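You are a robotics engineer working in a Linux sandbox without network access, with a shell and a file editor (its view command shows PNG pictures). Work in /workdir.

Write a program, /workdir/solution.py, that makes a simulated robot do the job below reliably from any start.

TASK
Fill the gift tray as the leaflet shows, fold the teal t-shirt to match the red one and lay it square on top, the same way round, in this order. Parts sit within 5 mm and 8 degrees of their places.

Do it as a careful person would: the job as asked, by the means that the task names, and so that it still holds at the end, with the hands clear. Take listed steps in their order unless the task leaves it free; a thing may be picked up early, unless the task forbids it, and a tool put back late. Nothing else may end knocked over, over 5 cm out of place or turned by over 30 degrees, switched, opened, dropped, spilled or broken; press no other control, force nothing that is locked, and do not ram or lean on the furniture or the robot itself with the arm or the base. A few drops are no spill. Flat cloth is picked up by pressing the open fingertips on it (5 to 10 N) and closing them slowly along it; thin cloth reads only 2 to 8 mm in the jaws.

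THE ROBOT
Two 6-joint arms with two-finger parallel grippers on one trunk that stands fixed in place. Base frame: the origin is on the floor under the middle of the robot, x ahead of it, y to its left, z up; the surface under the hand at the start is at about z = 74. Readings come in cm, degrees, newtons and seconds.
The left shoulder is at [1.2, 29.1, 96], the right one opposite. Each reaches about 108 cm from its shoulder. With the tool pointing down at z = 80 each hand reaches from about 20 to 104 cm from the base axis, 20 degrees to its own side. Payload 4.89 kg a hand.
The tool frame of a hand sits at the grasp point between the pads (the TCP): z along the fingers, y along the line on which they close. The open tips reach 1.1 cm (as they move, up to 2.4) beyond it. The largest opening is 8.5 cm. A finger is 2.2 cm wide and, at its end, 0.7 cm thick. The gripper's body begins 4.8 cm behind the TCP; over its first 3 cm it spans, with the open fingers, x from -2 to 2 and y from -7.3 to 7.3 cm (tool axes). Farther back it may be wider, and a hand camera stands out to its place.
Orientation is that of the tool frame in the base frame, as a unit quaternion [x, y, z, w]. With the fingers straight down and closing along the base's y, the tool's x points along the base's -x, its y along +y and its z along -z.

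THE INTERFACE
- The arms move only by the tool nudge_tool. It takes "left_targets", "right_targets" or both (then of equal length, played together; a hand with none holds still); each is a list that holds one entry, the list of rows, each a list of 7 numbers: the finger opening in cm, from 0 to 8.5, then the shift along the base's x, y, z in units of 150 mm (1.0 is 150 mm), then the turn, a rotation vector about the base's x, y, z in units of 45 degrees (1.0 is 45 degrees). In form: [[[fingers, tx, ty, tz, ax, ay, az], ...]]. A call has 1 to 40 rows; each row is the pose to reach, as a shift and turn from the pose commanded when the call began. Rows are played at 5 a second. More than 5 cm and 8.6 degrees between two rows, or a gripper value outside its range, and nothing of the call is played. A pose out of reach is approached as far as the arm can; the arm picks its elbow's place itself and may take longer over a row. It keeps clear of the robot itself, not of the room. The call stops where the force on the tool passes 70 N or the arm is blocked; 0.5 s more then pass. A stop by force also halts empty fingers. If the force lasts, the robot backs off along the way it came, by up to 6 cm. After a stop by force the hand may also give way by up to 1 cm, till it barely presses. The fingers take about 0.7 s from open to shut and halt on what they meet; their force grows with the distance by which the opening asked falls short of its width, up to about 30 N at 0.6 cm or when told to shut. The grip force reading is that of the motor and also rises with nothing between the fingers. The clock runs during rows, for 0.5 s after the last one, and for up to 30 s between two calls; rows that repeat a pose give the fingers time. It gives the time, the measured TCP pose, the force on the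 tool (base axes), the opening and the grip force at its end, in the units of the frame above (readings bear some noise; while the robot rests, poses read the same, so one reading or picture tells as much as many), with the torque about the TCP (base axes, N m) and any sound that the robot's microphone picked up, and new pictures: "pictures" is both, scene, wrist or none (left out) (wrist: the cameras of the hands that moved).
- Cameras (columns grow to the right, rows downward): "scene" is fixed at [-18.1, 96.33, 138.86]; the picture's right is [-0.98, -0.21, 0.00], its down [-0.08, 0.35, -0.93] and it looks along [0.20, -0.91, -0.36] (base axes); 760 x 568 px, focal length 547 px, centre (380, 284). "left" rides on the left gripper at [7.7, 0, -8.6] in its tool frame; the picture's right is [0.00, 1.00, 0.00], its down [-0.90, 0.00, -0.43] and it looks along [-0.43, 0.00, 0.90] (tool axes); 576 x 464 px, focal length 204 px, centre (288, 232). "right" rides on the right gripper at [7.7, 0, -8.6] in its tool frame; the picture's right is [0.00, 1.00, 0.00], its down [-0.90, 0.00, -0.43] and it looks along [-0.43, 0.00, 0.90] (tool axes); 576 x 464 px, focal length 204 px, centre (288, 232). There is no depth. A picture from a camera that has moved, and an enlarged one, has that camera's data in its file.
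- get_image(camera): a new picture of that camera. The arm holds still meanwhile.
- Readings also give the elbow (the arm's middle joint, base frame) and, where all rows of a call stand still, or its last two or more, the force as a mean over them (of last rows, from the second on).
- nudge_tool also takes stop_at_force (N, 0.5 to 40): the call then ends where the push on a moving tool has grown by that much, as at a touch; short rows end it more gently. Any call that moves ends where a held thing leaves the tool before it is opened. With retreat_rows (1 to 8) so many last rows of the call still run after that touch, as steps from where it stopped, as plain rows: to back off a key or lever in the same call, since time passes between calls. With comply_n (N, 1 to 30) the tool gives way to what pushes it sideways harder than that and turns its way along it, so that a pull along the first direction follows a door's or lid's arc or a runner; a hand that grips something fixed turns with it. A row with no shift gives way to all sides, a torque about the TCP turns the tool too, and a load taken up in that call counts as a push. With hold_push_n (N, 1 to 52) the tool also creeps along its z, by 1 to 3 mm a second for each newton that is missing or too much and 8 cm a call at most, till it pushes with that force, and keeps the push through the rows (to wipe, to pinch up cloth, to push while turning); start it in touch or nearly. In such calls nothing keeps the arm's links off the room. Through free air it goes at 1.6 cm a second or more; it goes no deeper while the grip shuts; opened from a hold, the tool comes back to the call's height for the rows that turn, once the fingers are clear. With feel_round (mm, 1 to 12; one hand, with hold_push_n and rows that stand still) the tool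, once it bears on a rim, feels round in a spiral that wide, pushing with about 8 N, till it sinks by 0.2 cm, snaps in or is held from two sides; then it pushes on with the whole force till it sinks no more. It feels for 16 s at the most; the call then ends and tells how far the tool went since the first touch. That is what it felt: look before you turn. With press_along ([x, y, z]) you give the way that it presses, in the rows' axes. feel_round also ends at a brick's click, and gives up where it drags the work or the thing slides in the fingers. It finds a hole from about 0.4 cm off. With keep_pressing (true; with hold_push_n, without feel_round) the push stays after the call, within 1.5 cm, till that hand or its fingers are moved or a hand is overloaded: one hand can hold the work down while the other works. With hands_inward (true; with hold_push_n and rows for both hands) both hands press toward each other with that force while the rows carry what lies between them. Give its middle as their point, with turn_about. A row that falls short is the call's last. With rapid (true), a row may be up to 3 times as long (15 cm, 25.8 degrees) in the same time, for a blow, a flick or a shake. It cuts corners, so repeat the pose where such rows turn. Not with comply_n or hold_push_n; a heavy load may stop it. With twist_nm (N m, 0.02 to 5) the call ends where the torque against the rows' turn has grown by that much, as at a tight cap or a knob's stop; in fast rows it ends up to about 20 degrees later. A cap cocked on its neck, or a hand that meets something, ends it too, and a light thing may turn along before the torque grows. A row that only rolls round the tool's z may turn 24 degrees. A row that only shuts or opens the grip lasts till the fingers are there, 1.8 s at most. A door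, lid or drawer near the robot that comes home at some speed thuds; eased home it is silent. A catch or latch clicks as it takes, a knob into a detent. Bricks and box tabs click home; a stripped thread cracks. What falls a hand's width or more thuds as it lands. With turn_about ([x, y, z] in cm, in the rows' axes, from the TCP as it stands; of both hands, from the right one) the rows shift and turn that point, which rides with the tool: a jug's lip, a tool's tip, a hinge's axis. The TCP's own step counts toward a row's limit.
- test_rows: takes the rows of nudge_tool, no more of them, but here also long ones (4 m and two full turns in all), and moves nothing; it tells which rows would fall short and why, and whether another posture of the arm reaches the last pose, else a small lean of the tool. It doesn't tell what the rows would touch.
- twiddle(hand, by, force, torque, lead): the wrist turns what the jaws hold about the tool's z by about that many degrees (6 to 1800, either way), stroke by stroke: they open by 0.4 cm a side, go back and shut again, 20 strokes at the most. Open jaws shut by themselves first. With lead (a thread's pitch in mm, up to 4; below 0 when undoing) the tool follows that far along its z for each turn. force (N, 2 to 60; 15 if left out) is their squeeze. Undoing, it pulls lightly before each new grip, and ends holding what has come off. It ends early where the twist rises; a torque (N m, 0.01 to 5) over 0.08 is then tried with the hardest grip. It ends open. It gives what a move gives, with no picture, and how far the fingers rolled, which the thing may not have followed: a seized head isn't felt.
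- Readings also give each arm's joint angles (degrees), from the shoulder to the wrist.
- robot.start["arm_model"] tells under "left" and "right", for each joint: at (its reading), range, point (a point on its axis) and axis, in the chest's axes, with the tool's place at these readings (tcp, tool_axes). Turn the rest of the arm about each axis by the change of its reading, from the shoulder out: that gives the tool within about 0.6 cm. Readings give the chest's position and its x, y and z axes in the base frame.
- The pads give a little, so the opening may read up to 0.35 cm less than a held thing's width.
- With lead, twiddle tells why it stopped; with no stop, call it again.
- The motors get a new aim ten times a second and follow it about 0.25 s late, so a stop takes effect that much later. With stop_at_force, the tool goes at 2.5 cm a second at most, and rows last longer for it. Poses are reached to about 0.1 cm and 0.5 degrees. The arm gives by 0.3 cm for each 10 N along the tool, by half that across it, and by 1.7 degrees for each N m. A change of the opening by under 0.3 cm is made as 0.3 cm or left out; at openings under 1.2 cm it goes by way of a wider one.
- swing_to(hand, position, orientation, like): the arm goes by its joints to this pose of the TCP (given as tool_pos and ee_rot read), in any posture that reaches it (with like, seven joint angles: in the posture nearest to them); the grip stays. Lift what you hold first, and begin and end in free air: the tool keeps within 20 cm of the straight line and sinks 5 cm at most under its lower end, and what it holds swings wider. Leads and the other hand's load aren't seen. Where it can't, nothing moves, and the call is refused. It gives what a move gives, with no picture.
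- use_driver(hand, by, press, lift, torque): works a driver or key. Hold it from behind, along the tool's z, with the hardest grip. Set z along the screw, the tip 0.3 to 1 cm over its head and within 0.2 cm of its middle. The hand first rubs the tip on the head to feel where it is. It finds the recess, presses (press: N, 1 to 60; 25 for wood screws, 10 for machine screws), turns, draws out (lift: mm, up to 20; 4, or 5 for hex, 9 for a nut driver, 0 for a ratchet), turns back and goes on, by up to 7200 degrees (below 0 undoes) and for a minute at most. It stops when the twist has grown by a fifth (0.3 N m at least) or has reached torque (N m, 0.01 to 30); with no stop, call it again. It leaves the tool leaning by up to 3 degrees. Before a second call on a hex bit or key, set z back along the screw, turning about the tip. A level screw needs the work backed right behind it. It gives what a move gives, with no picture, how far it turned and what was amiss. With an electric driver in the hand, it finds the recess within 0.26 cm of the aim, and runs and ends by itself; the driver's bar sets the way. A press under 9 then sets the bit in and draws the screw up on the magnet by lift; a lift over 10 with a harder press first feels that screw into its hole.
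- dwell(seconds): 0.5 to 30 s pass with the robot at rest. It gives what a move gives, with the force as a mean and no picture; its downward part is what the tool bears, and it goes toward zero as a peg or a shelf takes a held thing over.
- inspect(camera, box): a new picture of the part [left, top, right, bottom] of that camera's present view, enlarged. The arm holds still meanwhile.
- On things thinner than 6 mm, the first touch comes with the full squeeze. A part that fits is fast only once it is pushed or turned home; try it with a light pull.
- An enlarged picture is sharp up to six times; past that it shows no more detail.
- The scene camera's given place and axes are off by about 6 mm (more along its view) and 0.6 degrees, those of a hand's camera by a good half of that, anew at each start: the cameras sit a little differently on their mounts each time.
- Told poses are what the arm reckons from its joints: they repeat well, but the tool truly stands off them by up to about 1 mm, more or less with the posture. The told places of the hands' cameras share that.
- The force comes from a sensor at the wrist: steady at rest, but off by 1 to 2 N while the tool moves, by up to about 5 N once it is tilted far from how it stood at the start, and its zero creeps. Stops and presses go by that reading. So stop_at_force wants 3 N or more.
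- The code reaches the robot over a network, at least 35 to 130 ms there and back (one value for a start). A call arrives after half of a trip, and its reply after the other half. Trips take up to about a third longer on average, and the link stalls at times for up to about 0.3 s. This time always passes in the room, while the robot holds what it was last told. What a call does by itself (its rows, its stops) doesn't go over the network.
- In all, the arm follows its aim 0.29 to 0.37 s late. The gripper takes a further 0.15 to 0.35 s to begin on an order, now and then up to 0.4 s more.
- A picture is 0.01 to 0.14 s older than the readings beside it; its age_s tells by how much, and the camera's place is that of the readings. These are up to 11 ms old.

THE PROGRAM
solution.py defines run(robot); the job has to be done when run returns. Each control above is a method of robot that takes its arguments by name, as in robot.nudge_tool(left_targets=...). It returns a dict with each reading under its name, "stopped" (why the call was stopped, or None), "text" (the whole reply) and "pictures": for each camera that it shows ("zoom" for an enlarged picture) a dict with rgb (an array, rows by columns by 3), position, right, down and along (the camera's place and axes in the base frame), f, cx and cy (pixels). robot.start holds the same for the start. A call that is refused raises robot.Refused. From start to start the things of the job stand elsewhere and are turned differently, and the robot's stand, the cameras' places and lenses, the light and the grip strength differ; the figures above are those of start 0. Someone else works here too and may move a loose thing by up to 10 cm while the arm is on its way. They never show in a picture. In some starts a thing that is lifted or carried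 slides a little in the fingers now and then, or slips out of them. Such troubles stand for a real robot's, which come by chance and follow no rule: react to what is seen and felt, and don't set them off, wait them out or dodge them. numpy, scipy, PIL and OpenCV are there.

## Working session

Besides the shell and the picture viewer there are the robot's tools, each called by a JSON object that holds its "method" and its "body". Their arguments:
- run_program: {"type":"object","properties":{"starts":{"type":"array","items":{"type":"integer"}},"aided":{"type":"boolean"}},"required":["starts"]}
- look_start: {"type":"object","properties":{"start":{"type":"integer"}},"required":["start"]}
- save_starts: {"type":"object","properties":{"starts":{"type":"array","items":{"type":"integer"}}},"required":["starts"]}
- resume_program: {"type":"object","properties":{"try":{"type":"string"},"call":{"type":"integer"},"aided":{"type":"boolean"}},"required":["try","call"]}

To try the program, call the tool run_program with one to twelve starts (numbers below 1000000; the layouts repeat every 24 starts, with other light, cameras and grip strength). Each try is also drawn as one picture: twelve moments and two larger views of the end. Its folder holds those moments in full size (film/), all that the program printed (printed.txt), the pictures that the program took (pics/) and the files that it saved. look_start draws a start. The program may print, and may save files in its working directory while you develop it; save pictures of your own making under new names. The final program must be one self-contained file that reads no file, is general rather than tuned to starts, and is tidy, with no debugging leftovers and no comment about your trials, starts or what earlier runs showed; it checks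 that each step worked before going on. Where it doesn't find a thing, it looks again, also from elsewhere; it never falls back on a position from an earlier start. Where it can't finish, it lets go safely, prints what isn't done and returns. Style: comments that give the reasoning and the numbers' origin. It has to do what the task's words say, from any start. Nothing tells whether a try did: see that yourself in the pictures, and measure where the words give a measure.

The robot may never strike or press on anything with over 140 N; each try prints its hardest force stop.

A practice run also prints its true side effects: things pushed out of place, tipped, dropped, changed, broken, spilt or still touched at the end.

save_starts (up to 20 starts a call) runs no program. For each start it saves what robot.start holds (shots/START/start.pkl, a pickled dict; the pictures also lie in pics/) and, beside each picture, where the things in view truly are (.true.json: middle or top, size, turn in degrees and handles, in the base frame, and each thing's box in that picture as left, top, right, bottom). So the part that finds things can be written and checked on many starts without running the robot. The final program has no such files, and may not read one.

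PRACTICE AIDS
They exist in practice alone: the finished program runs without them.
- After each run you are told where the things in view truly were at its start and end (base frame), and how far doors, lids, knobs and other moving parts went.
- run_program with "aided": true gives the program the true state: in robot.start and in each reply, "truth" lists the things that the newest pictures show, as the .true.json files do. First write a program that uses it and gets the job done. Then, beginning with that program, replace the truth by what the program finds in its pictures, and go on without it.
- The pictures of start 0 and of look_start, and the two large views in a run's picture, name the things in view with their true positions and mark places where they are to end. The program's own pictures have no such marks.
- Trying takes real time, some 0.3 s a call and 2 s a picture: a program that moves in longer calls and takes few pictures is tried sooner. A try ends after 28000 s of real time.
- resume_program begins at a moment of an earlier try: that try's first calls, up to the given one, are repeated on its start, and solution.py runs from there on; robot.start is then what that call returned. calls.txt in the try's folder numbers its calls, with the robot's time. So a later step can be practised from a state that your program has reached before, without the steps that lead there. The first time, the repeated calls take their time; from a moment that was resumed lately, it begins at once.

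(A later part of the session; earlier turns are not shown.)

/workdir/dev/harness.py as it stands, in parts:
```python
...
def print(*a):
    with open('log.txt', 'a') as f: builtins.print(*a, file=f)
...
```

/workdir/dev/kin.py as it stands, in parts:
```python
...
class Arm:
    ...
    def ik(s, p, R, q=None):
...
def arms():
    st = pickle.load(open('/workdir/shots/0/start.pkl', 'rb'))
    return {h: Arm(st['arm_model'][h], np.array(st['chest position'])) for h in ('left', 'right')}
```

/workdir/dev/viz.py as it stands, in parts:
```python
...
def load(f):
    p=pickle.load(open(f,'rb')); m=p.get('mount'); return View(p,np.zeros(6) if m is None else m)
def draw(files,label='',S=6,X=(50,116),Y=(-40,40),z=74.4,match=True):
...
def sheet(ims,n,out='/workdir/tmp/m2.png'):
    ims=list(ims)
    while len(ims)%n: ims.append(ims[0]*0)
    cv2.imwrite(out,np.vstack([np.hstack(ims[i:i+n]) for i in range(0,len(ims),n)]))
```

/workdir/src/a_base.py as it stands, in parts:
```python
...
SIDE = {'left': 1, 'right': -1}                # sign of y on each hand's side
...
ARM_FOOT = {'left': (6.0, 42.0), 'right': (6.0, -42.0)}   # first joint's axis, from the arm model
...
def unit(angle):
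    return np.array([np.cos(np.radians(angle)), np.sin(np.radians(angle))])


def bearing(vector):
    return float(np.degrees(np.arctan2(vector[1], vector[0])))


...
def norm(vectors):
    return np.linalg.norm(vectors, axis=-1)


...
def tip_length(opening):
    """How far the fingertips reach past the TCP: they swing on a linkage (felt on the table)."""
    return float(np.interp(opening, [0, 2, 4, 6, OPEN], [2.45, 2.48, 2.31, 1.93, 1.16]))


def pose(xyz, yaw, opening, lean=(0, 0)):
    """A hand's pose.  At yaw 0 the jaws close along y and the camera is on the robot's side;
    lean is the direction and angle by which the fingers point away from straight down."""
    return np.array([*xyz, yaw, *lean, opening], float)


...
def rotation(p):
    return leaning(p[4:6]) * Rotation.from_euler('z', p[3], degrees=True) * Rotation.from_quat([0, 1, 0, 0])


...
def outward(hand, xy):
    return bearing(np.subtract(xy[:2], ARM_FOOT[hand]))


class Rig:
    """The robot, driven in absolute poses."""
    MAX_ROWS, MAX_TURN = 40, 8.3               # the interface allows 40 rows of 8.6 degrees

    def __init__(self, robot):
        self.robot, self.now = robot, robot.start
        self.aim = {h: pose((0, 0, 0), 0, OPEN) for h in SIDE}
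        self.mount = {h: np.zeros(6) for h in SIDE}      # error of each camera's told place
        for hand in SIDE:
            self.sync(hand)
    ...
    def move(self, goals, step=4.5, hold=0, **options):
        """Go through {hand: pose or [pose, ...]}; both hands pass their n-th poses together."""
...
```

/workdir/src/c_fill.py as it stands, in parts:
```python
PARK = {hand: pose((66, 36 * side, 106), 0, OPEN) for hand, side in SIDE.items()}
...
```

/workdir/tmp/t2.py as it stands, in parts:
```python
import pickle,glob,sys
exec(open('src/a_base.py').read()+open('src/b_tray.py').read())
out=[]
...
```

```bash
cd /workdir; cat dev/harness.py dev/e7.py dev/kin.py dev/viz.py dev/p1.py dev/common.py
```

```text
# ---------------- development harness (not part of the final program)
import builtins, pickle, time, traceback, sys
np.set_printoptions(precision=2, suppress=True, linewidth=200)
T0 = time.time(); DEV = dict(n=0, truth=None, rig=None, keep=True)
def print(*a):
    with open('log.txt', 'a') as f: builtins.print(*a, file=f)
class Spy:
    def __init__(s, r): s.r = r; s.start = r.start; s.Refused = r.Refused; s.k = 0
    def __getattr__(s, name):
        def call(**kw):
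            o = getattr(s.r, name)(**kw); s.k += 1
            who = '<'.join(f.name for f in traceback.extract_stack()[::-1][1:7] if f.name not in ('play', 'move', 'look', 'zoom', 'travel', '<lambda>', '<listcomp>'))[:40]
            if o.get('truth'): DEV['truth'] = o['truth']
            if o.get('pictures') and name != 'nudge_tool':
                cam = kw['camera']; p = o['pictures'][cam if name == 'get_image' else 'zoom']; DEV['n'] += 1
                fn = f"{DEV['n']:03d}_{who.split('<')[0]}_{cam[0]}{'z' if name == 'inspect' else ''}"
                pickle.dump(dict(p, truth=o.get('truth'), mount=DEV['rig'].mount.get(cam), reading={k: v for k, v in DEV['rig'].now.items() if k not in ('pictures', 'text', 'truth')}), open(fn + '.pkl', 'wb'))
                print(f'#{s.k} pic', fn)
            else:
                hs = [h for h in SIDE if h + '_targets' in kw] or SIDE
                print(f"#{s.k} t{o['t']:.1f} r{time.time() - T0:.0f} {who}", *[f"| {h[0]} {np.round(o[h + '_tool_pos'], 1).tolist()} F{o[h + '_ft_force']} o{o[h + '_opening']} g{o[h + '_grip_force']}" for h in hs], (o['stopped'] or '')[:90], *[f'{k}: {str(v)[:100]}' for k, v in o.items() if 'reach' in k or 'sound' in k or 'short' in k])
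            return o
        return call
_init = Rig.__init__
def _keep(self, robot): DEV['rig'] = self; _init(self, robot)
Rig.__init__ = _keep
def _traced(name):
    f = globals()[name]
    def g(*a, **k):
        r = f(*a, **k); print('    ', name, *[x.name for x in a if hasattr(x, 'name')], '->', {q.name: v for q, v in r.items()} if name == 'spot_parts' else r); return r
    globals()[name] = g
for _n in ('fit_part', 'fit_insert', 'find_pile', 'spot_parts', 'find_table_edge'): _traced(_n)
_run = run
def run(robot):
    try: _run(Spy(robot))
    except Exception: print(traceback.format_exc()); builtins.print('EXC', traceback.format_exc()[-200:])
    print('real', time.time() - T0)
USE = [0, 4, 9, 12, 13, 15, 19, 21]
def run(robot):
    g = Rig(robot); T = [time.time()]; V = variant(robot, USE)
    def tick(tag):
        T.append(time.time()); g.show(f'{tag} real {T[-1]-T[-2]:.0f}'); t = shirt(g)
        if t: print('     own', t['own_corners'], 'neck', t['neck'], t['lies_open'], t['top_z'])
    clear_parts(g); tick('parts')
    t = shirt(g); c = np.array(t['centre'][:2]); a = ang(np.array(t['neck'][:2]) - c)
    H = lambda u, v: c + u * unit(a) + v * unit(a + 90)
    def pinch(h, xy, close_dir, op, ztip=74., rows=4, press=.2, also=None):
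        az = ang(xy - BASE[h]); yaw = az + (close_dir - 90 - az + 90) % 180 - 90
        tilt = float(np.clip((np.linalg.norm(xy - BASE[h]) - 87) * 2.8, 0, 35)); R = lean(h, xy, yaw, tilt); ax = R.apply([0, 0, 1])
        P = lambda o, dz=0: np.array([xy[0], xy[1], ztip - press + dz + 1.1 * np.sin(np.radians(tilt))]) - ax * TIP(o)
        g.move({h: [(P(op, 8), R, op), (P(op, 1), R, op), (P(op), R, op)]}, step=4.5, turn=8.4); tick('down')
        g.play({h: [(P(o, .02 * (k % 2)), R, o) for k, o in enumerate(np.linspace(op, 0, rows + 1)[1:])] + [(P(0, .03), R, 0), (P(0, .06), R, 0)]}); tick('shut')
        g.snap(h, 'shut')
    first = [((-1.8, 9.2), 0, 5, 74), ((-1.9, 10), 90, 4, 74), ((-1.8, 9.2), 0, 2.5, 74), ((.8, 5.0), 0, 3, 75.6), ((.4, 5.0), 90, 3, 75.6), ((-1, -1), 90, 3, 79), ((11, 2.5), 90, 4, 74.5), ((-1.8, 9.2), 0, 5, 74)][V]
    xy = H(*first[0])
    g.move({'right': ([min(xy[0] + 2, 88), xy[1], 93], tool_rot(0), 8.5)}); zoom_at(g, 'right', g.snap('right', 'heap'), [c[0], c[1], 76], 15, 'heapz')
    pinch('right', xy, a + first[1], first[2], first[3], rows=4 if V % 2 == 0 else 2)
    h = 'right'
    for rnd in range(2):
        o = OTHER[h]; s = SIDE[h]
        top = np.array([80, -8 * s, 137.]); az = ang(top[:2] - BASE[h])
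        up = g.pos(h) * [1, 1, 0] + [-3, 0, 92]
        g.move({h: [(up, None, 0), (top, tool_rot(az, 75), 0)], o: [(g.pos(o) + [-2, -10 * s, 5], None, 8.5), ([70, -45 * s, 108], tool_rot(50 * s, 50), 8.5)]}, step=4.8, turn=8.4); tick('hang')
        if V % 4 >= 2 or rnd == 0 and V == 0:
            R = g.rot(h); g.play({h: [(top + [0, 0, dz], R, 0) for dz in (-12, -12, 0, 0, -12, -12, 0, 0)]}, rapid=True); tick('shake')
        g.snap(o, 'hang')
        end = np.array([80, 30 * s, 98.])
        g.move({h: (end, tool_rot(ang(end[:2] - BASE[h]), 30), 0), o: ([80, -20 * s, 104], tool_rot(0, 0), 8.5)}, step=4.5, turn=8.4); tick('strip')
        p = g.snap(o, 'strip'); m = teal(p['rgb']); P = ground(p, np.argwhere(m)[:, ::-1], 74.3)[:, :2]
        P = P[np.linalg.norm(P - [80, 0], axis=1) < 40]
        tip = P[np.argmax(-s * P[:, 1])]; near = P[np.linalg.norm(P - tip, axis=1) < 4]; d = ang(near.mean(0) - tip)
        zoom_at(g, o, p, [tip[0], tip[1] + 8 * s, 74], 16, 'tipz'); print('tip', tip, d)
        if V % 2: pinch(o, tip + 1.2 * unit(d), d, 4.5, rows=3)
        else: pinch(o, tip + 2 * unit(d), d + 90, 4.5, rows=4)
        if rnd == 0:
            g.move({h: (None, None, 6)}); tick('release'); h = o
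    def stretch(x, z, tilt=45):
        D = np.linalg.norm(g.pos('left') - g.pos('right'))
        g.move({k: ([x, SIDE[k] * D / 2, z], tool_rot(0, tilt), 0) for k in SIDE}, step=4.5, turn=8.4); tick('raised')
        g.move({k: ([x, SIDE[k] * min(D / 2 + 15, 38), z], None, 0) for k in SIDE}, step=1, stop_at_force=3.5); tick('taut')
        return np.linalg.norm(g.pos('left') - g.pos('right'))
    D = stretch(92, 118); g.snap('left', 'taut'); g.snap('right', 'taut'); g.snap('scene', 'taut')
    D -= 1
    if V % 2: g.play({k: [([x, SIDE[k] * D / 2, z], tool_rot(0, 45), 0) for x, z in [(84, 118), (76, 118), (76, 118), (88, 116), (101, 110), (101, 100), (96, 92), (90, 86)]] for k in SIDE}, rapid=True)
    else: g.move({k: ([101, SIDE[k] * D / 2, 108], None, 0) for k in SIDE}, step=4)
    g.move({k: ([66, SIDE[k] * D / 2, 78], tool_rot(0, 20), 0) for k in SIDE}, step=4); tick('laid')
    g.move({k: [(None, None, 5), (g.pos(k) + [-2, 0, 8], None, 5), ([80, SIDE[k] * 18, 108], tool_rot(0, 0), 8.5)] for k in SIDE}); tick('free')
    for k in SIDE: zoom_at(g, k, g.snap(k, 'end'), [80, 0, 74], 36, 'endz')
    tick('end')
import numpy as np, pickle
from scipy.spatial.transform import Rotation as Rot
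class Arm:
    def __init__(s, m, chest):
        k = [0, 1, 3, 4, 5, 6]
        s.q0 = np.array(m['at'])[k]; s.P = np.array(m['point'])[k] + chest; s.A = np.array(m['axis'])[k]
        s.A /= np.linalg.norm(s.A, axis=1)[:, None]
        s.lim = np.array(m['range'])[k]; s.tcp = np.array(m['tcp']) + chest
        s.R = Rot.from_matrix(np.array(m['tool_axes']).T).as_matrix()
    def fk(s, q):
        R = np.eye(3); t = np.zeros(3); P = []; A = []
        for p, a, d in zip(s.P, s.A, np.radians(q - s.q0)):
            P.append(R @ p + t); A.append(R @ a)
            K = np.array([[0, -a[2], a[1]], [a[2], 0, -a[0]], [-a[1], a[0], 0]])
            r = np.eye(3) + np.sin(d) * K + (1 - np.cos(d)) * K @ K
            t = t + R @ (p - r @ p); R = R @ r
        return R @ s.tcp + t, R @ s.R, np.array(P), np.array(A)
    def ik(s, p, R, q=None):
        q = s.q0.copy() if q is None else np.array(q, float)
        for i in range(60):
            x, Rc, P, A = s.fk(q)
            e = np.r_[p - x, 30 * Rot.from_matrix(R @ Rc.T).as_rotvec()]
            if np.linalg.norm(e) < .05: return q, 0.
            J = np.vstack([np.cross(A, x - P).T, 30 * A.T])
            dq = np.degrees(J.T @ np.linalg.solve(J @ J.T + 1.0 * np.eye(6), e))
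            q = np.clip(q + dq * min(1, 20 / np.abs(dq).max()), s.lim[:, 0], s.lim[:, 1])
        return q, np.linalg.norm(e)
def arms():
    st = pickle.load(open('/workdir/shots/0/start.pkl', 'rb'))
    return {h: Arm(st['arm_model'][h], np.array(st['chest position'])) for h in ('left', 'right')}
import pickle,glob,time,sys
exec(''.join(open('/workdir/src/'+f).read() for f in ('a_base.py','b_tray.py','d_shirt.py')))
np.set_printoptions(precision=1,suppress=True,linewidth=200)
def load(f):
    p=pickle.load(open(f,'rb')); m=p.get('mount'); return View(p,np.zeros(6) if m is None else m)
def draw(files,label='',S=6,X=(50,116),Y=(-40,40),z=74.4,match=True):
    V=[load(f) for f in files]; G=at_height(np.stack(np.meshgrid(np.arange(X[1],X[0],-1/S),np.arange(Y[1],Y[0],-1/S),indexing='ij'),-1),z)
    ims=np.array([v.sample(v.rgb,G) for v in V]); ok=np.array([v.sample(v.mask('teal')*255,G)>127 for v in V])*1000+(ims.sum(-1)>120)*100-np.arange(len(V))[:,None,None]
    im=np.take_along_axis(ims,ok.argmax(0)[None,...,None],0)[0][...,::-1].copy()
    im=np.clip(im*(200/np.percentile(im,80)),0,255).astype(np.uint8)
    px=lambda p:(int((Y[1]-p[1])*S),int((X[1]-p[0])*S))
    if match:
      try:
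        c=Cloth(V); fr,fit=c.match(); label+=f' a{c.area:.0f} m{fit.sum():.0f} pr{c.print.sum()*CELL**2:.0f}'
        for p,w in zip(placed(PATTERN,fr),fit): cv2.circle(im,px(p),1,(0,0,255) if w>.5 else (60,60,60),-1)
        for p,d,q in c.corners(): cv2.circle(im,px(p),5,(255,0,255),1); cv2.putText(im,f'{q*9.9:.0f}',px(p-2.5*unit(d)),0,.4,(160,0,160),1)
      except GiveUp: pass
    for t in V[0].picture.get('truth') or []:
        if t['name']=='teal t-shirt':
            for n,p in zip('ABSTN',t['own_corners']+[t['neck']]): cv2.putText(im,n,px(p),0,.45,(0,255,255),1)
    cv2.putText(im,label,(3,13),0,.45,(0,0,0),3); cv2.putText(im,label,(3,13),0,.45,(255,255,255),1); return im
def sheet(ims,n,out='/workdir/tmp/m2.png'):
    ims=list(ims)
    while len(ims)%n: ims.append(ims[0]*0)
    cv2.imwrite(out,np.vstack([np.hstack(ims[i:i+n]) for i in range(0,len(ims),n)]))
def run(robot):
    rig = Rig(robot); f = Filler(rig); f.fill()
    f.travel('right', pose((88, f.tray[1], 102), 0, OPEN, (40, 0)))
    rig.zoom('right', rig.look('right'), at_height([[f.tray[0] + 22, f.tray[1] - 20], [f.tray[0] + 22, f.tray[1] + 26], [f.tray[0] + 38, f.tray[1]]], np.array([75, 75, 101])))
TIP = lambda o: np.interp(o, [0, 2, 4, 6, 8.5], [2.45, 2.48, 2.31, 1.93, 1.16])
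def wrap(a): return (a + 180) % 360 - 180
BASE = {'left': np.array([6, 42.]), 'right': np.array([6, -42.])}
SIDE = {'left': 1, 'right': -1}
OTHER = {'left': 'right', 'right': 'left'}
def unit(a): return np.array([np.cos(np.radians(a)), np.sin(np.radians(a))])
def ang(v): return np.degrees(np.arctan2(v[1], v[0]))
def lean(h, p, yaw, tilt):
    """tool with this yaw, leaning outward from its base by tilt"""
    u = unit(ang(np.array(p[:2]) - BASE[h]))
    return Rot.from_rotvec(np.radians(tilt) * np.array([u[1], -u[0], 0])) * tool_rot(yaw)
def hmove(g, h, p, yaw, op, **kw):
    y0 = getattr(g, 'yaw', 0); p0 = g.pos(h)
    o = g.move({h: [((p0 + p) / 2, tool_rot((y0 + yaw) / 2), op), (p, tool_rot(yaw), op)]}, turn=8.4, step=4.8, **kw); g.yaw = yaw
    return o
def shirt(g):
    for t in g.last.get('truth') or []:
        if t['name'] == 'teal t-shirt': return t
def clear_parts(g):
    names = ('gift bracelet', 'coiled leather strap', 'coin purse')
    g.move({'right': ([70, -35, 108], tool_rot(0, 0), None), 'left': ([70, 35, 105], None, None)})
    g.snap('right', 'over')
    c = np.array([88.5 if g.last['truth'][-1]['centre'][0] > 0 else 0, 0])
    tr = [t for t in g.last['truth'] if t['name'] == 'card gift tray']
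    if not tr:
        g.move({'right': ([76, -52, 102], tool_rot(0, 0), None)}); g.snap('right', 'over')
        tr = [t for t in g.last['truth'] if t['name'] == 'card gift tray']
    c = np.array(tr[0]['centre'])
    spots = [(-11.1, 8.65), (-11.1, -8.65), (-11.1, 0), (-16.55, 4.63), (-16.55, -4.63)]
    free = {'gift bracelet': spots[:2], 'coiled leather strap': spots[2:3], 'coin purse': spots[3:]}
    hmove(g, 'right', np.array([72, -18, 104]), 0, 8.5); g.snap('right', 'over')
    for k in range(9):
        left = [t for t in g.last['truth'] if t['name'] in names and t['centre'][2] < 77]
        if not left:
            hmove(g, 'right', np.array([72, -18, 104]), 0, 8.5); g.snap('right', 'over')
            left = [t for t in g.last['truth'] if t['name'] in names and t['centre'][2] < 77]
            if not left: break
        t = left[0]; q = np.array(t['centre']); w = 3.8 if 'purse' in t['name'] else 5.2
        turn = wrap(-90 - t['yaw'] + 90) % 180 - 90 if 'purse' in t['name'] else 0
        if 'purse' in t['name']:
            yaw = (t['yaw'] + 90) % 180 - 90; turn = (90 if yaw > 0 else -90) - yaw
        else:
            others = np.array([u['centre'][:2] for u in left[1:]] + [[x, c[1] + 10] for x in range(66, 100, 2)])
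            yaw = max(np.arange(-90, 90, 10), key=lambda y: min(6, min(np.linalg.norm(others - q[:2] - s * 4 * unit(y + 90), axis=1).min() for s in (1, -1))) - .001 * abs(y))
        zg = 74.8 + TIP(w); dx, dy = free[t['name']][0]
        hmove(g, 'right', np.array([q[0], q[1], 85]), yaw, w + 1.6)
        q2 = min([np.array(u['centre']) for u in g.last['truth'] if u['name'] == t['name']], key=lambda u: np.linalg.norm(u - q))
        if np.linalg.norm(q2 - q) > .3: continue
        g.move({'right': [([q[0], q[1], zg + 1], None, None), ([q[0], q[1], zg], None, None)]}, step=3)
        g.move({'right': (None, None, w - .8)})
        g.move({'right': ([q[0], q[1], zg + 8], None, None)})
        if g.opening('right') > w - .6: hmove(g, 'right', np.array([c[0] + dx, c[1] + dy, zg + 8]), yaw + turn, w - .8)
        if g.opening('right') > w - .6:
            g.move({'right': [([c[0] + dx, c[1] + dy, zg + 4.5], None, None), ([c[0] + dx, c[1] + dy, zg + 3.7], None, None)]}, step=2)
            g.move({'right': (None, None, w + .8)}); free[t['name']].pop(0)
        g.move({'right': (g.pos('right') * [1, 1, 0] + [0, 0, 88], None, None)})
    return c
def teal(rgb):
    f = cv2.GaussianBlur(rgb, (3, 3), 0).astype(np.float32) + 1
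    r, gg, b = f[..., 0], f[..., 1], f[..., 2]
    m = ((gg > 1.45 * r + 3) & (b > 1.2 * r) & (b > .72 * gg) & (b < 1.35 * gg)).astype(np.uint8)
    m = cv2.morphologyEx(m, cv2.MORPH_OPEN, np.ones((2, 2), np.uint8))
    n, lab, st, _ = cv2.connectedComponentsWithStats(m)
    return (lab == 1 + np.argmax(st[1:, 4])).astype(np.uint8) if n > 1 else m
def ground(p, uv, z):
    uv = np.atleast_2d(uv) + .5
    d = p['along'] + (uv[:, :1] - p['cx']) / p['f'] * p['right'] + (uv[:, 1:] - p['cy']) / p['f'] * p['down']
    return p['position'] + d * ((z - p['position'][2]) / np.minimum(d[:, 2], -.05))[:, None]
def variant(robot, starts):
    for k, s in enumerate(starts):
        if np.allclose(robot.start['right_tool_pos'], STARTS[s], atol=.1): return k
STARTS = {0: [58.89, -42.44, 106.61], 1: [47.15, -37.26, 105.83], 2: [59.66, -52.15, 100.47], 3: [57.5, -47.24, 109.82], 4: [56.22, -50.03, 107.75], 5: [54.47, -46.23, 104.55], 6: [49.38, -43.93, 103.04], 7: [59.26, -45.65, 103.06], 8: [58.7, -42.62, 108.52], 9: [53.63, -57.1, 100.76], 10: [58.68, -48.72, 100.66], 11: [45.23, -46.13, 109.24], 12: [50.08, -44.01, 109.22], 13: [59.8, -54.22, 103.63], 14: [47.73, -42.14, 101.52], 15: [58.96, -51.78, 104.72], 16: [61.4, -50.77, 110.5], 17: [48.32, -49.14, 109.32], 18: [62.56, -41.0, 103.08], 19: [50.07, -36.24, 105.38], 20: [50.21, -49.66, 111.02], 21: [54.02, -42.47, 109.17], 22: [46.79, -41.72, 107.64], 23: [46.95, -50.3, 101.76]}
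```

View /workdir/start0/pics/000_scene.png

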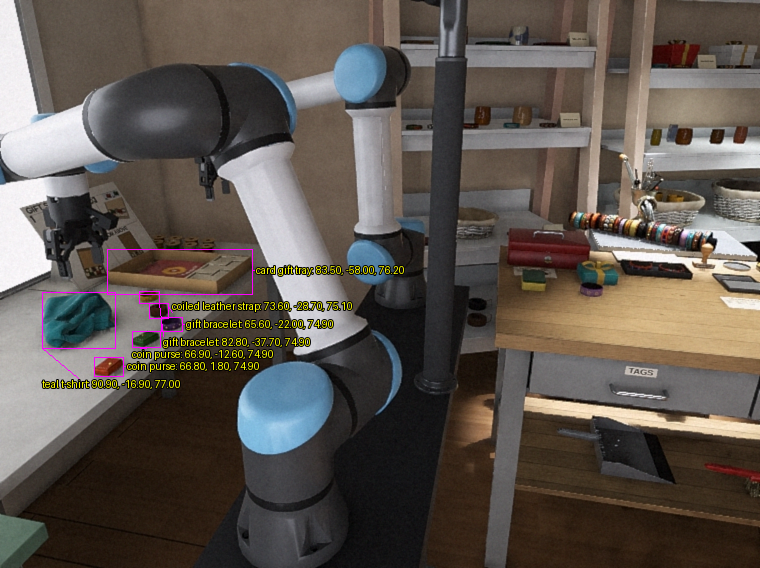

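```bash
cd /workdir; ls runs/011_start0 runs/011_start0/film | head -80; cat runs/011_start0/log.txt | cut -c1-220 | head -70; cat shots/0/*scene*.true.json 2>/dev/null | head -c 3000; ls shots/0
```

```text
runs/011_start0:
001_over_right.pkl
001_over_right.png
002_over_right.pkl
002_over_right.png
003_over_right.pkl
003_over_right.png
004_heap_right.pkl
004_heap_right.png
005_heapz_right.pkl
005_heapz_right.png
006_shut_right.pkl
006_shut_right.png
007_hang_left.pkl
007_hang_left.png
008_strip_left.pkl
008_strip_left.png
009_tipz_left.pkl
009_tipz_left.png
010_shut_left.pkl
010_shut_left.png
011_hang_right.pkl
011_hang_right.png
012_strip_right.pkl
012_strip_right.png
013_tipz_right.pkl
013_tipz_right.png
014_shut_right.pkl
014_shut_right.png
015_taut_left.pkl
015_taut_left.png
016_taut_right.pkl
016_taut_right.png
017_taut_scene.pkl
017_taut_scene.png
018_end_left.pkl
018_end_left.png
019_endz_left.pkl
019_endz_left.png
020_end_right.pkl
020_end_right.png
021_endz_right.pkl
021_endz_right.png
calls.txt
film
film.png
log.txt
pics
printed.txt
solution.py

runs/011_start0/film:
00_0s.png
01_12s.png
02_23s.png
03_36s.png
04_50s.png
05_68s.png
06_86s.png
07_98s.png
08_113s.png
09_129s.png
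10_136s.png
11_144s.png
parts real 162 t 84.1 | l [69.99, 35.06, 105.04] F[0.9, -0.5, -0.3] o8.5 g0.0 | r [71.94, -17.98, 104.01] F[-0.2, -1.1, 0.2] o8.46 g0.0
     own [[87.3, -17.2, 74.1], [85.7, -11.6, 74.2], [85.6, -15.7, 76.3], [94.0, -15.4, 74.1]] neck [91.3, -9.7, 74.3] 0.21 81.8
down real 18 t 88.1 | l [69.98, 35.04, 105.06] F[1.2, -0.5, 0.1] o8.5 g0.1 | r [81.68, -18.12, 76.38] F[-1.6, 1.2, 10.1] o5.11 g2.7
     own [[87.3, -17.2, 74.1], [85.7, -11.5, 74.2], [85.5, -15.8, 75.8], [94.0, -15.4, 74.1]] neck [91.3, -9.7, 74.3] 0.21 81.8
shut real 58 t 91.6 | l [69.97, 35.04, 105.06] F[1.2, -0.7, 0.1] o8.5 g0.0 | r [81.75, -18.08, 76.76] F[1.2, 4.4, 16.7] o0.39 g29.1
     own [[87.1, -17.5, 74.2], [85.7, -11.5, 74.2], [85.4, -15.9, 75.5], [94.0, -15.4, 74.1]] neck [91.3, -9.6, 74.3] 0.2 82.1
hang real 60 t 95.4 | l [70.03, 45.02, 107.96] F[1.3, -0.3, -2.0] o8.5 g0.0 | r [79.78, 7.79, 136.09] F[-1.7, 1.0, -0.7] o0.39 g29.6
     own [[80.7, 11.4, 131.0], [79.6, 14.2, 126.1], [84.7, 17.4, 101.9], [78.9, 13.9, 102.6]] neck [86.4, 9.3, 100.5] 0.09 138.6
shake real 42 t 97.7 | l [70.02, 44.99, 107.93] F[1.1, -0.6, -1.3] o8.5 g0.1 | r [79.99, 7.94, 137.0] F[-2.2, 0.9, -0.6] o0.39 g30.6
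     own [[80.7, 11.1, 131.9], [78.9, 14.1, 127.0], [85.2, 13.2, 101.9], [79.5, 10.5, 102.8]] neck [87.5, 6.4, 101.5] 0.1 139.6
strip real 77 t 102.0 | l [80.07, 19.99, 104.0] F[0.7, -0.6, 0.1] o8.5 g0.0 | r [80.03, -29.91, 97.98] F[-0.8, 0.0, 0.1] o0.39 g29.7
     own [[81.8, -27.9, 89.5], [81.9, -25.1, 84.3], [85.3, -15.8, 75.2], [77.6, -18.3, 75.3]] neck [85.9, -22.1, 74.2] 0.17 99.1
tip [ 84.73051052 -16.33923673] -108.94049554252746
down real 91 t 106.9 | l [83.14, -17.51, 76.5] F[1.6, -0.6, 4.3] o4.45 g0.1 | r [80.04, -29.89, 97.98] F[-0.8, 0.0, -0.1] o0.39 g29.8
     own [[81.9, -27.9, 89.5], [81.9, -24.8, 84.4], [85.9, -15.5, 74.5], [77.7, -18.3, 75.3]] neck [86.1, -22.1, 74.2] 0.17 99.1
shut real 66 t 110.3 | l [83.07, -17.44, 76.66] F[2.3, -0.7, 5.7] o0.35 g20.2 | r [80.03, -29.88, 97.99] F[-0.6, 0.0, -0.1] o0.39 g29.7
     own [[81.8, -27.8, 89.6], [81.9, -24.7, 84.4], [85.8, -15.6, 74.7], [77.8, -18.3, 75.3]] neck [86.0, -22.1, 74.2] 0.16 99.1
release real 63 t 113.0 | l [83.07, -17.44, 76.66] F[2.5, -0.6, 5.5] o0.35 g19.9 | r [80.0, -29.97, 98.02] F[-1.2, 0.3, 0.4] o5.97 g0.1
     own [[82.6, -28.0, 77.6], [84.4, -23.3, 76.6], [85.8, -15.6, 74.7], [77.8, -18.3, 75.3]] neck [86.0, -22.1, 74.2] 0.19 83.9
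hang real 75 t 116.6 | l [79.83, -7.92, 136.69] F[1.0, -0.8, -3.0] o0.31 g19.3 | r [70.01, -45.0, 107.93] F[-1.6, 0.7, -0.3] o8.5 g0.1
     own [[88.4, -8.8, 107.5], [85.2, -3.2, 108.6], [81.6, -8.2, 133.4], [75.1, -9.2, 106.3]] neck [84.1, -2.3, 123.0] 0.13 138.7
strip real 60 t 120.0 | l [80.05, 29.96, 97.94] F[0.4, -0.2, -0.8] o0.31 g19.4 | r [80.03, -19.99, 104.04] F[0.0, 0.0, 0.1] o8.5 g0.1
     own [[86.5, 22.4, 74.2], [81.4, 26.5, 74.2], [79.0, 31.0, 94.5], [76.7, 15.1, 74.1]] neck [83.8, 32.8, 77.4] 0.2 97.8
tip [79.18644059 14.09764233] 93.06613465939317
down real 101 t 125.4 | l [80.04, 29.93, 97.97] F[0.5, -0.8, -1.3] o0.31 g19.1 | r [78.5, 15.69, 76.4] F[-0.6, 0.2, 4.1] o4.64 g0.7
     own [[86.5, 22.4, 74.2], [81.4, 26.5, 74.2], [79.0, 31.0, 94.5], [78.2, 14.4, 74.1]] neck [83.8, 32.9, 77.3] 0.19 97.8
shut real 72 t 128.5 | l [80.03, 29.93, 97.98] F[0.4, -1.2, -1.1] o0.31 g18.8 | r [78.59, 15.66, 76.9] F[-0.6, -1.0, 9.4] o0.47 g29.7
     own [[86.5, 22.4, 74.2], [81.4, 26.6, 74.2], [79.0, 31.0, 94.5], [79.1, 14.3, 74.0]] neck [83.9, 32.9, 77.3] 0.19 97.8
raised real 82 t 131.7 | l [92.02, 12.73, 117.91] F[0.6, -0.5, -1.5] o0.31 g18.8 | r [91.93, -12.87, 117.44] F[-0.9, 0.5, 0.5] o0.43 g29.9
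     own [[96.3, -18.7, 91.1], [96.1, 9.5, 86.6], [91.7, 13.5, 114.3], [92.6, -12.8, 114.2]] neck [93.3, -0.6, 101.7] 0.17 118.4
  stopped: stopped in row 9 (left hand): the force on the tool changed by as much as was asked; the commanded pose now lies on the row's line, as far along as the tool got
taut real 79 t 135.5 | l [92.09, 19.79, 118.02] F[0.6, -3.5, -1.3] o0.31 g19.7 | r [91.95, -19.72, 117.71] F[-1.1, 2.7, 0.6] o0.43 g29.7
     own [[96.3, -17.9, 90.6], [95.3, 10.9, 89.8], [91.8, 20.6, 114.4], [92.6, -19.6, 114.5]] neck [94.4, -0.9, 107.8] 0.13 118.7
laid real 107 t 140.4 | l [66.07, 19.19, 77.86] F[0.9, -2.0, -0.7] o0.31 g19.0 | r [66.03, -19.22, 77.9] F[0.5, 1.1, 0.7] o0.43 g29.9
     own [[93.7, -20.6, 74.8], [96.5, 9.5, 74.8], [64.4, 20.0, 74.5], [65.3, -19.1, 74.7]] neck [75.5, -1.7, 74.2] 0.64 77.8
free real 31 t 143.9 | l [80.01, 18.05, 108.06] F[0.2, -1.1, -0.3] o8.5 g0.0 | r [80.03, -18.03, 108.12] F[0.2, 0.1, 0.1] o8.46 g0.1
     own [[93.3, -20.6, 74.9], [96.6, 9.5, 74.8], [64.5, 19.2, 74.1], [65.3, -18.2, 74.6]] neck [75.7, -1.4, 74.2] 0.65 78.3
end real 5 t 143.9 | l [80.01, 18.05, 108.06] F[0.2, -1.1, -0.3] o8.5 g0.0 | r [80.03, -18.03, 108.12] F[0.2, 0.1, 0.1] o8.46 g0.1
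     own [[93.3, -20.6, 74.9], [96.6, 9.5, 74.8], [64.5, 19.2, 74.1], [65.3, -18.2, 74.6]] neck [75.7, -1.4, 74.2] 0.65 78.3
pics
start.pkl
```

```bash
cd /workdir; cat > tmp/v1.py <<'E'
exec(open('/workdir/dev/viz.py').read())
ims=[]
for s in (0,4,9,12,13,15,19,21):
    fs=sorted(glob.glob(f'runs/011_start{s}/*_end*_*.pkl'))
    ims.append(draw(fs[::-1],str(s),S=5))
sheet(ims,4)
E
python3 tmp/v1.py; ls runs/011_start0/*.pkl | wc -l; python3 -c "
import pickle
p=pickle.load(open('/workdir/runs/011_start0/021_endz_right.pkl','rb'))
for t in p['truth']:
    if 'shirt' in t['name']: print(t)
"
```

```text
21
{'name': 'teal t-shirt', 'centre': [75.8, -2.7, 74.8], 'corners': [[93.3, -20.6, 74.9], [96.4, 9.7, 75.9], [64.8, 20.5, 75.1], [65.6, -20.8, 75.0]], 'top_z': 78.3, 'own_corners': [[93.3, -20.6, 74.9], [96.6, 9.5, 74.8], [64.5, 19.2, 74.1], [65.3, -18.2, 74.6]], 'lies_open': 0.65, 'neck': [75.7, -1.4, 74.2]}
```

View /workdir/tmp/m2.png

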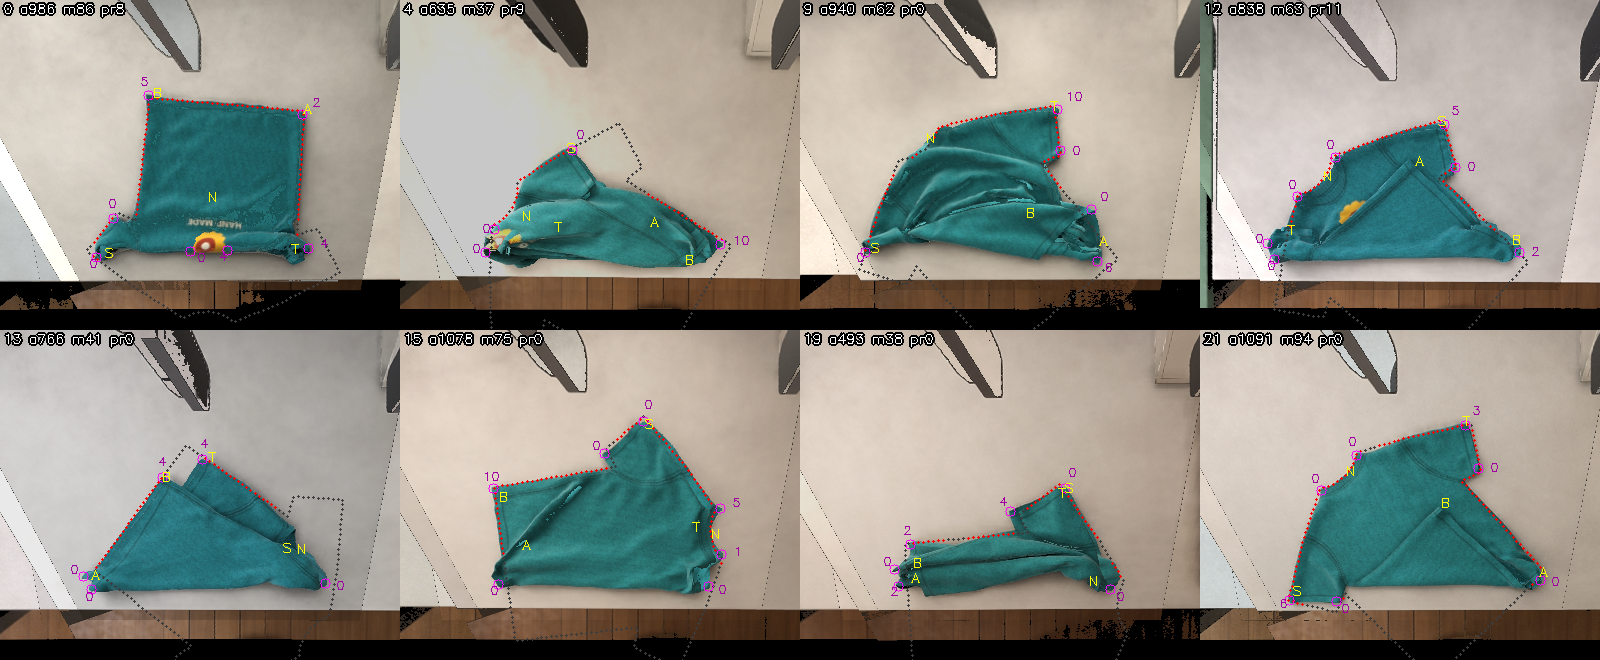

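```bash
cd /workdir; python3 - <<'E'
s=open('src/a_base.py').read()
s=s.replace('''class Rig:
    """The robot, driven in absolute poses."""''','''def tip_pose(tip, yaw, opening, lean=(0, 0)):
    """The pose that puts the middle of the fingertips at a point."""
    p = pose(tip, yaw, opening, lean)
    p[:3] -= rotation(p).apply([0, 0, tip_length(opening)])
    return p


def tip_of(p):
    return p[:3] + rotation(p).apply([0, 0, tip_length(p[6])])


def spare_reach(hand, p):
    """How much of the arm's length is left over at a pose; the link lengths are the arm model's."""
    along = rotation(p).apply([0, 0, 1])
    wrist = p[:3] - 24.2 * along - (*ARM_FOOT[hand], 96)
    out = np.sqrt(max(wrist[:2] @ wrist[:2] - 13.3 ** 2, 1))      # the wrist lies beside the arm's plane
    ahead = unit(bearing(wrist) + SIDE[hand] * bearing((out, 13.3)))
    return 81.7 - norm((out, wrist[2]) - 10 * unit(bearing((along[:2] @ ahead, along[2])) + 90))


def reaching(hand, tip, yaw, opening=0.0, least=0):
    """Fingertips at a point, with the hand leaning outward no more than the reach calls for."""
    poses = [tip_pose(tip, yaw, opening, lean * unit(outward(hand, tip))) for lean in range(least, 86, 3)]
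    return max(poses, key=lambda p: min(spare_reach(hand, p), 1.5))


class Rig:
    """The robot, driven in absolute poses."""''')
open('src/a_base.py','w').write(s)
E
cat > tmp/k1.py <<'E'
exec(open('/workdir/src/a_base.py').read()); exec(open('/workdir/dev/kin.py').read())
A=arms(); rng=np.random.default_rng(0)
for h in SIDE:
  for i in range(10):
    az=rng.uniform(-40,10)*SIDE[h]; z=rng.uniform(75,130); lean=rng.uniform(0,70)*unit(az+rng.uniform(-50,50)); yaw=rng.uniform(-90,90)
    P=lambda r: pose((*(ARM_FOOT[h]+r*unit(az)),z),yaw,0,lean)
    r0=max(r for r in np.arange(50,115,.2) if spare_reach(h,P(r))>0)
    q=None; r1=None
    for r in np.arange(r0-15,r0+3,.3):
        q,e=A[h].ik(P(r)[:3],rotation(P(r)).as_matrix(),q)
        if e<.1: r1=r
    print(h,round(r0,1),r1 and round(r1,1),np.round(lean),round(z))
E
python3 tmp/k1.py
cat > dev/p2.py <<'E'
def run(robot):
    rig = Rig(robot)
    rig.move({h: PARK[h] for h in SIDE})
    def test(seq):
        kw = {}
        for h in SIDE:
            s = rig.aim[h]; back = rotation(s).inv()
            kw[h + '_targets'] = [[[float(p[h][6]), *((p[h][:3] - s[:3]) / 15).tolist(), *((rotation(p[h]) * back).as_rotvec(degrees=True) / 45).tolist()] for p in seq]]
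        try: return robot.r.test_rows(**kw)
        except robot.Refused as e: return {'text': 'REFUSED ' + str(e)}
    first = True
    for y in (-22, -10, 2, 14, 26):
      for gap in (12.4,):
        for nl in (10, 25, 40):
          for fl, fy in ((0, 0), (-10, 0), (12, 0), (0, -90)):
            g = {'left': tip_pose((74 + gap / 2, y, 75), fy, 4.5, (fl, 0)), 'right': tip_pose((74 - gap / 2, y, 75), 0, 4.5, (nl, 0))}
            pre = {h: g[h] + np.array([0, 14 * SIDE[h], 5, 0, 0, 0, 0]) for h in SIDE}
            o = test([pre, g])
            if first: print(o); first = False
            print(y, gap, nl, fl, fy, [round(spare_reach(h, g[h]), 1) for h in SIDE], o['text'][:330].replace('\n', ' / '))
E
cat src/a_base.py src/b_tray.py src/c_fill.py dev/p2.py dev/harness.py > solution.py; which gcc cc g++ tcc clang; python3 -c "import numba" 
```

```text
left 91.4 91.4 [ 2. -2.] 90
left 105.2 105.2 [50.  9.] 108
left 102.4 102.4 [ 42. -43.] 75
left 94.4 94.4 [ 24. -30.] 122
left 106.4 106.4 [ 43. -19.] 82
left 100.4 100.4 [69. -3.] 130
left 93.0 93.0 [9. 3.] 96
left 102.4 102.4 [59. 20.] 102
left 105.4 105.4 [ 37. -19.] 93
left 103.2 103.2 [ 35. -26.] 87
right 102.6 102.6 [ 45. -42.] 88
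right 105.4 105.4 [55.  5.] 100
right 94.2 94.2 [6. 3.] 86
right 107.6 107.6 [65. -8.] 86
right 85.0 85.0 [18. 25.] 126
right 102.4 102.4 [31. 62.] 109
right 101.2 101.2 [32. 19.] 102
right 101.4 101.4 [ 53. -38.] 114
right 70.8 70.8 [1. 1.] 128
right 104.0 104.0 [58. 35.] 83which: no gcc in (/usr/local/sbin:/usr/local/bin:/usr/sbin:/usr/bin:/sbin:/bin)
which: no cc in (/usr/local/sbin:/usr/local/bin:/usr/sbin:/usr/bin:/sbin:/bin)
which: no g++ in (/usr/local/sbin:/usr/local/bin:/usr/sbin:/usr/bin:/sbin:/bin)
which: no tcc in (/usr/local/sbin:/usr/local/bin:/usr/sbin:/usr/bin:/sbin:/bin)
which: no clang in (/usr/local/sbin:/usr/local/bin:/usr/sbin:/usr/bin:/sbin:/bin)
Traceback (most recent call last):
  File "<string>", line 1, in <module>
    import numba
ModuleNotFoundError: No module named 'numba'
```

{"method": "run_program", "body": {"starts": [0]}}

```text
start 0: the program ran to its end; ended at 6 s after 61 calls; force stops 0; side effects: none; picture: runs/014_start0/film.png
truly, at the start (base frame, cm): gift bracelet middle [82.8, -37.7, 74.9], turned 4.0 degrees; coiled leather strap middle [73.6, -28.7, 75.1], turned -12.0 degrees; gift bracelet middle [65.6, -22.0, 74.9], turned 4.0 degrees; coin purse middle [66.9, -12.6, 74.9], turned 79.0 degrees; coin purse middle [66.8, 1.8, 74.9], turned -89.0 degrees; teal t-shirt middle [90.9, -16.9, 77.0], its own corners (two of the hem, then the upper outer ends) [[87.3, -17.2, 74.1], [85.7, -11.6, 74.2], [85.6, -15.7, 76.3], [94.0, -15.4, 74.1]], the middle of its top edge [91.3, -9.7, 74.3], 21% lying open; card gift tray middle [83.5, -58.0, 76.2], turned -90.0 degrees
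truly, at the end (base frame, cm): gift bracelet middle [82.8, -37.7, 74.9], turned 4.0 degrees; coiled leather strap middle [73.6, -28.7, 75.1], turned -12.0 degrees; gift bracelet middle [65.6, -22.0, 74.9], turned 4.0 degrees; coin purse middle [66.9, -12.6, 74.9], turned 79.0 degrees; coin purse middle [66.8, 1.8, 74.9], turned -89.0 degrees; teal t-shirt middle [90.9, -16.9, 77.0], its own corners (two of the hem, then the upper outer ends) [[87.3, -17.2, 74.1], [85.7, -11.6, 74.2], [85.6, -15.7, 76.3], [94.0, -15.4, 74.1]], the middle of its top edge [91.3, -9.7, 74.3], 21% lying open; card gift tray middle [83.5, -58.0, 76.2], turned -90.0 degrees; folded red t-shirt middle [89.0, -57.9, 75.4], turned -90.0 degrees
```

```bash
cd /workdir; head -c 900 runs/014_start0/log.txt; echo; tail -n +3 runs/014_start0/log.txt | cut -c1-170
```

```text
#1 t3.0 r4 run<run<<module><_run_code | l [66.0, 36.0, 106.0] F[0.1, -0.5, -0.1] o8.5 g0.0 | r [66.0, -36.0, 106.0] F[-0.3, -0.3, -0.2] o8.5 g0.1 
{'stopped': None, 'text': 'left hand would fall short: row 2 (row 2: joint 3 at its end (1 is at the shoulder); short by 9.5 cm and 0.0 degrees; no clear posture reaches the last pose from here)', 'left hand would fall short': 'row 2 (row 2: joint 3 at its end (1 is at the shoulder); short by 9.5 cm and 0.0 degrees; no clear posture reaches the last pose from here)', 'pictures': {}}
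-22 12.4 10 0 0 [np.float64(-5.5), np.float64(32.3)] left hand would fall short: row 2 (row 2: joint 3 at its end (1 is at the shoulder); short by 9.5 cm and 0.0 degrees; no clear posture reaches the last pose from here)
-22 12.4 10 -10 0 [np.float64(-9.3), np.float64(32.3)] left hand would fall short: row 1, 2 (row 1: joint 3 at its end (1 is at the shoulder); sho
-22 12.4 10 0 0 [np.float64(-5.5), np.float64(32.3)] left hand would fall short: row 2 (row 2: joint 3 at its end (1 is at the shoulder); short by 9.5 cm and 0.0 degrees;
-22 12.4 10 -10 0 [np.float64(-9.3), np.float64(32.3)] left hand would fall short: row 1, 2 (row 1: joint 3 at its end (1 is at the shoulder); short by 2.0 cm and 1.0 deg
-22 12.4 10 12 0 [np.float64(-1.5), np.float64(32.3)] left hand would fall short: row 2 (row 2: joint 3 at its end (1 is at the shoulder); short by 2.1 cm and 0.0 degrees
-22 12.4 10 0 -90 [np.float64(-5.5), np.float64(32.3)] left hand would fall short: row 2 (row 2: joint 3 at its end (1 is at the shoulder); short by 9.5 cm and 0.0 degree
-22 12.4 25 0 0 [np.float64(-5.5), np.float64(38.0)] left hand would fall short: row 2 (row 2: joint 3 at its end (1 is at the shoulder); short by 9.5 cm and 0.0 degrees;
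-22 12.4 25 -10 0 [np.float64(-9.3), np.float64(38.0)] left hand would fall short: row 1, 2 (row 1: joint 3 at its end (1 is at the shoulder); short by 2.0 cm and 1.0 deg
-22 12.4 25 12 0 [np.float64(-1.5), np.float64(38.0)] left hand would fall short: row 2 (row 2: joint 3 at its end (1 is at the shoulder); short by 2.1 cm and 0.0 degrees
-22 12.4 25 0 -90 [np.float64(-5.5), np.float64(38.0)] left hand would fall short: row 2 (row 2: joint 3 at its end (1 is at the shoulder); short by 9.5 cm and 0.0 degree
-22 12.4 40 0 0 [np.float64(-5.5), np.float64(41.5)] left hand would fall short: row 2 (row 2: joint 3 at its end (1 is at the shoulder); short by 9.5 cm and 0.0 degrees;
-22 12.4 40 -10 0 [np.float64(-9.3), np.float64(41.5)] left hand would fall short: row 1, 2 (row 1: joint 3 at its end (1 is at the shoulder); short by 2.0 cm and 1.0 deg
-22 12.4 40 12 0 [np.float64(-1.5), np.float64(41.5)] left hand would fall short: row 2 (row 2: joint 3 at its end (1 is at the shoulder); short by 2.1 cm and 0.0 degrees
-22 12.4 40 0 -90 [np.float64(-5.5), np.float64(41.5)] left hand would fall short: row 2 (row 2: joint 3 at its end (1 is at the shoulder); short by 9.5 cm and 0.0 degree
-10 12.4 10 0 0 [np.float64(1.9), np.float64(27.3)] every row is in reach
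-10 12.4 10 -10 0 [np.float64(-2.1), np.float64(27.3)] left hand would fall short: row 2 (row 2: joint 3 at its end (1 is at the shoulder); short by 3.8 cm and 0.0 degree
-10 12.4 10 12 0 [np.float64(6.3), np.float64(27.3)] left hand would fall short: row 2 (row 2: the arm would meet the other arm; short by 2.2 cm and 0.0 degrees; another 
-10 12.4 10 0 -90 [np.float64(1.9), np.float64(27.3)] every row is in reach
-10 12.4 25 0 0 [np.float64(1.9), np.float64(32.4)] every row is in reach
-10 12.4 25 -10 0 [np.float64(-2.1), np.float64(32.4)] left hand would fall short: row 2 (row 2: joint 3 at its end (1 is at the shoulder); short by 3.8 cm and 0.0 degree
-10 12.4 25 12 0 [np.float64(6.3), np.float64(32.4)] every row is in reach
-10 12.4 25 0 -90 [np.float64(1.9), np.float64(32.4)] every row is in reach
-10 12.4 40 0 0 [np.float64(1.9), np.float64(35.6)] every row is in reach
-10 12.4 40 -10 0 [np.float64(-2.1), np.float64(35.6)] left hand would fall short: row 2 (row 2: joint 3 at its end (1 is at the shoulder); short by 3.8 cm and 0.0 degree
-10 12.4 40 12 0 [np.float64(6.3), np.float64(35.6)] every row is in reach
-10 12.4 40 0 -90 [np.float64(1.9), np.float64(35.6)] every row is in reach
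2 12.4 10 0 0 [np.float64(8.3), np.float64(20.5)] every row is in reach
2 12.4 10 -10 0 [np.float64(3.9), np.float64(20.5)] every row is in reach
2 12.4 10 12 0 [np.float64(13.1), np.float64(20.5)] left hand would fall short: row 2 (row 2: the arm would meet the other arm; short by 1.4 cm and 0.0 degrees; another p
2 12.4 10 0 -90 [np.float64(8.3), np.float64(20.5)] every row is in reach
2 12.4 25 0 0 [np.float64(8.3), np.float64(25.2)] every row is in reach
2 12.4 25 -10 0 [np.float64(3.9), np.float64(25.2)] every row is in reach
2 12.4 25 12 0 [np.float64(13.1), np.float64(25.2)] every row is in reach
2 12.4 25 0 -90 [np.float64(8.3), np.float64(25.2)] every row is in reach
2 12.4 40 0 0 [np.float64(8.3), np.float64(28.1)] every row is in reach
2 12.4 40 -10 0 [np.float64(3.9), np.float64(28.1)] every row is in reach
2 12.4 40 12 0 [np.float64(13.1), np.float64(28.1)] every row is in reach
2 12.4 40 0 -90 [np.float64(8.3), np.float64(28.1)] every row is in reach
14 12.4 10 0 0 [np.float64(13.3), np.float64(12.6)] left hand would fall short: row 2 (row 2: the arm would meet the other arm; short by 2.6 cm and 0.0 degrees; another p
14 12.4 10 -10 0 [np.float64(8.7), np.float64(12.6)] every row is in reach
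14 12.4 10 12 0 [np.float64(18.4), np.float64(12.6)] left hand would fall short: row 2 (row 2: the arm would meet the other arm; short by 2.6 cm and 0.0 degrees; another 
14 12.4 10 0 -90 [np.float64(13.3), np.float64(12.6)] left hand would fall short: row 2 (row 2: the arm would meet the other arm; short by 2.6 cm and 0.0 degrees; another
14 12.4 25 0 0 [np.float64(13.3), np.float64(16.8)] every row is in reach
14 12.4 25 -10 0 [np.float64(8.7), np.float64(16.8)] every row is in reach
14 12.4 25 12 0 [np.float64(18.4), np.float64(16.8)] left hand would fall short: row 2 (row 2: the arm would meet the other arm; short by 1.4 cm and 0.0 degrees; another 
14 12.4 25 0 -90 [np.float64(13.3), np.float64(16.8)] every row is in reach
14 12.4 40 0 0 [np.float64(13.3), np.float64(19.3)] every row is in reach
14 12.4 40 -10 0 [np.float64(8.7), np.float64(19.3)] every row is in reach
14 12.4 40 12 0 [np.float64(18.4), np.float64(19.3)] every row is in reach
14 12.4 40 0 -90 [np.float64(13.3), np.float64(19.3)] every row is in reach
26 12.4 10 0 0 [np.float64(16.7), np.float64(3.7)] left hand would fall short: row 2 (row 2: the arm would meet the other arm; short by 2.6 cm and 0.0 degrees; another po
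26 12.4 10 -10 0 [np.float64(11.9), np.float64(3.7)] every row is in reach
26 12.4 10 12 0 [np.float64(22.1), np.float64(3.7)] left hand would fall short: row 2 (row 2: the arm would meet the other arm; short by 3.7 cm and 0.0 degrees; another p
26 12.4 10 0 -90 [np.float64(16.7), np.float64(3.7)] left hand would fall short: row 2 (row 2: the arm would meet the other arm; short by 2.6 cm and 0.0 degrees; another 
26 12.4 25 0 0 [np.float64(16.7), np.float64(7.5)] every row is in reach
26 12.4 25 -10 0 [np.float64(11.9), np.float64(7.5)] every row is in reach
26 12.4 25 12 0 [np.float64(22.1), np.float64(7.5)] left hand would fall short: row 2 (row 2: the arm would meet the other arm; short by 2.6 cm and 0.0 degrees; another p
26 12.4 25 0 -90 [np.float64(16.7), np.float64(7.5)] every row is in reach
26 12.4 40 0 0 [np.float64(16.7), np.float64(9.8)] every row is in reach
26 12.4 40 -10 0 [np.float64(11.9), np.float64(9.8)] every row is in reach
26 12.4 40 12 0 [np.float64(22.1), np.float64(9.8)] every row is in reach
26 12.4 40 0 -90 [np.float64(16.7), np.float64(9.8)] every row is in reach
real 31.175904989242554
```

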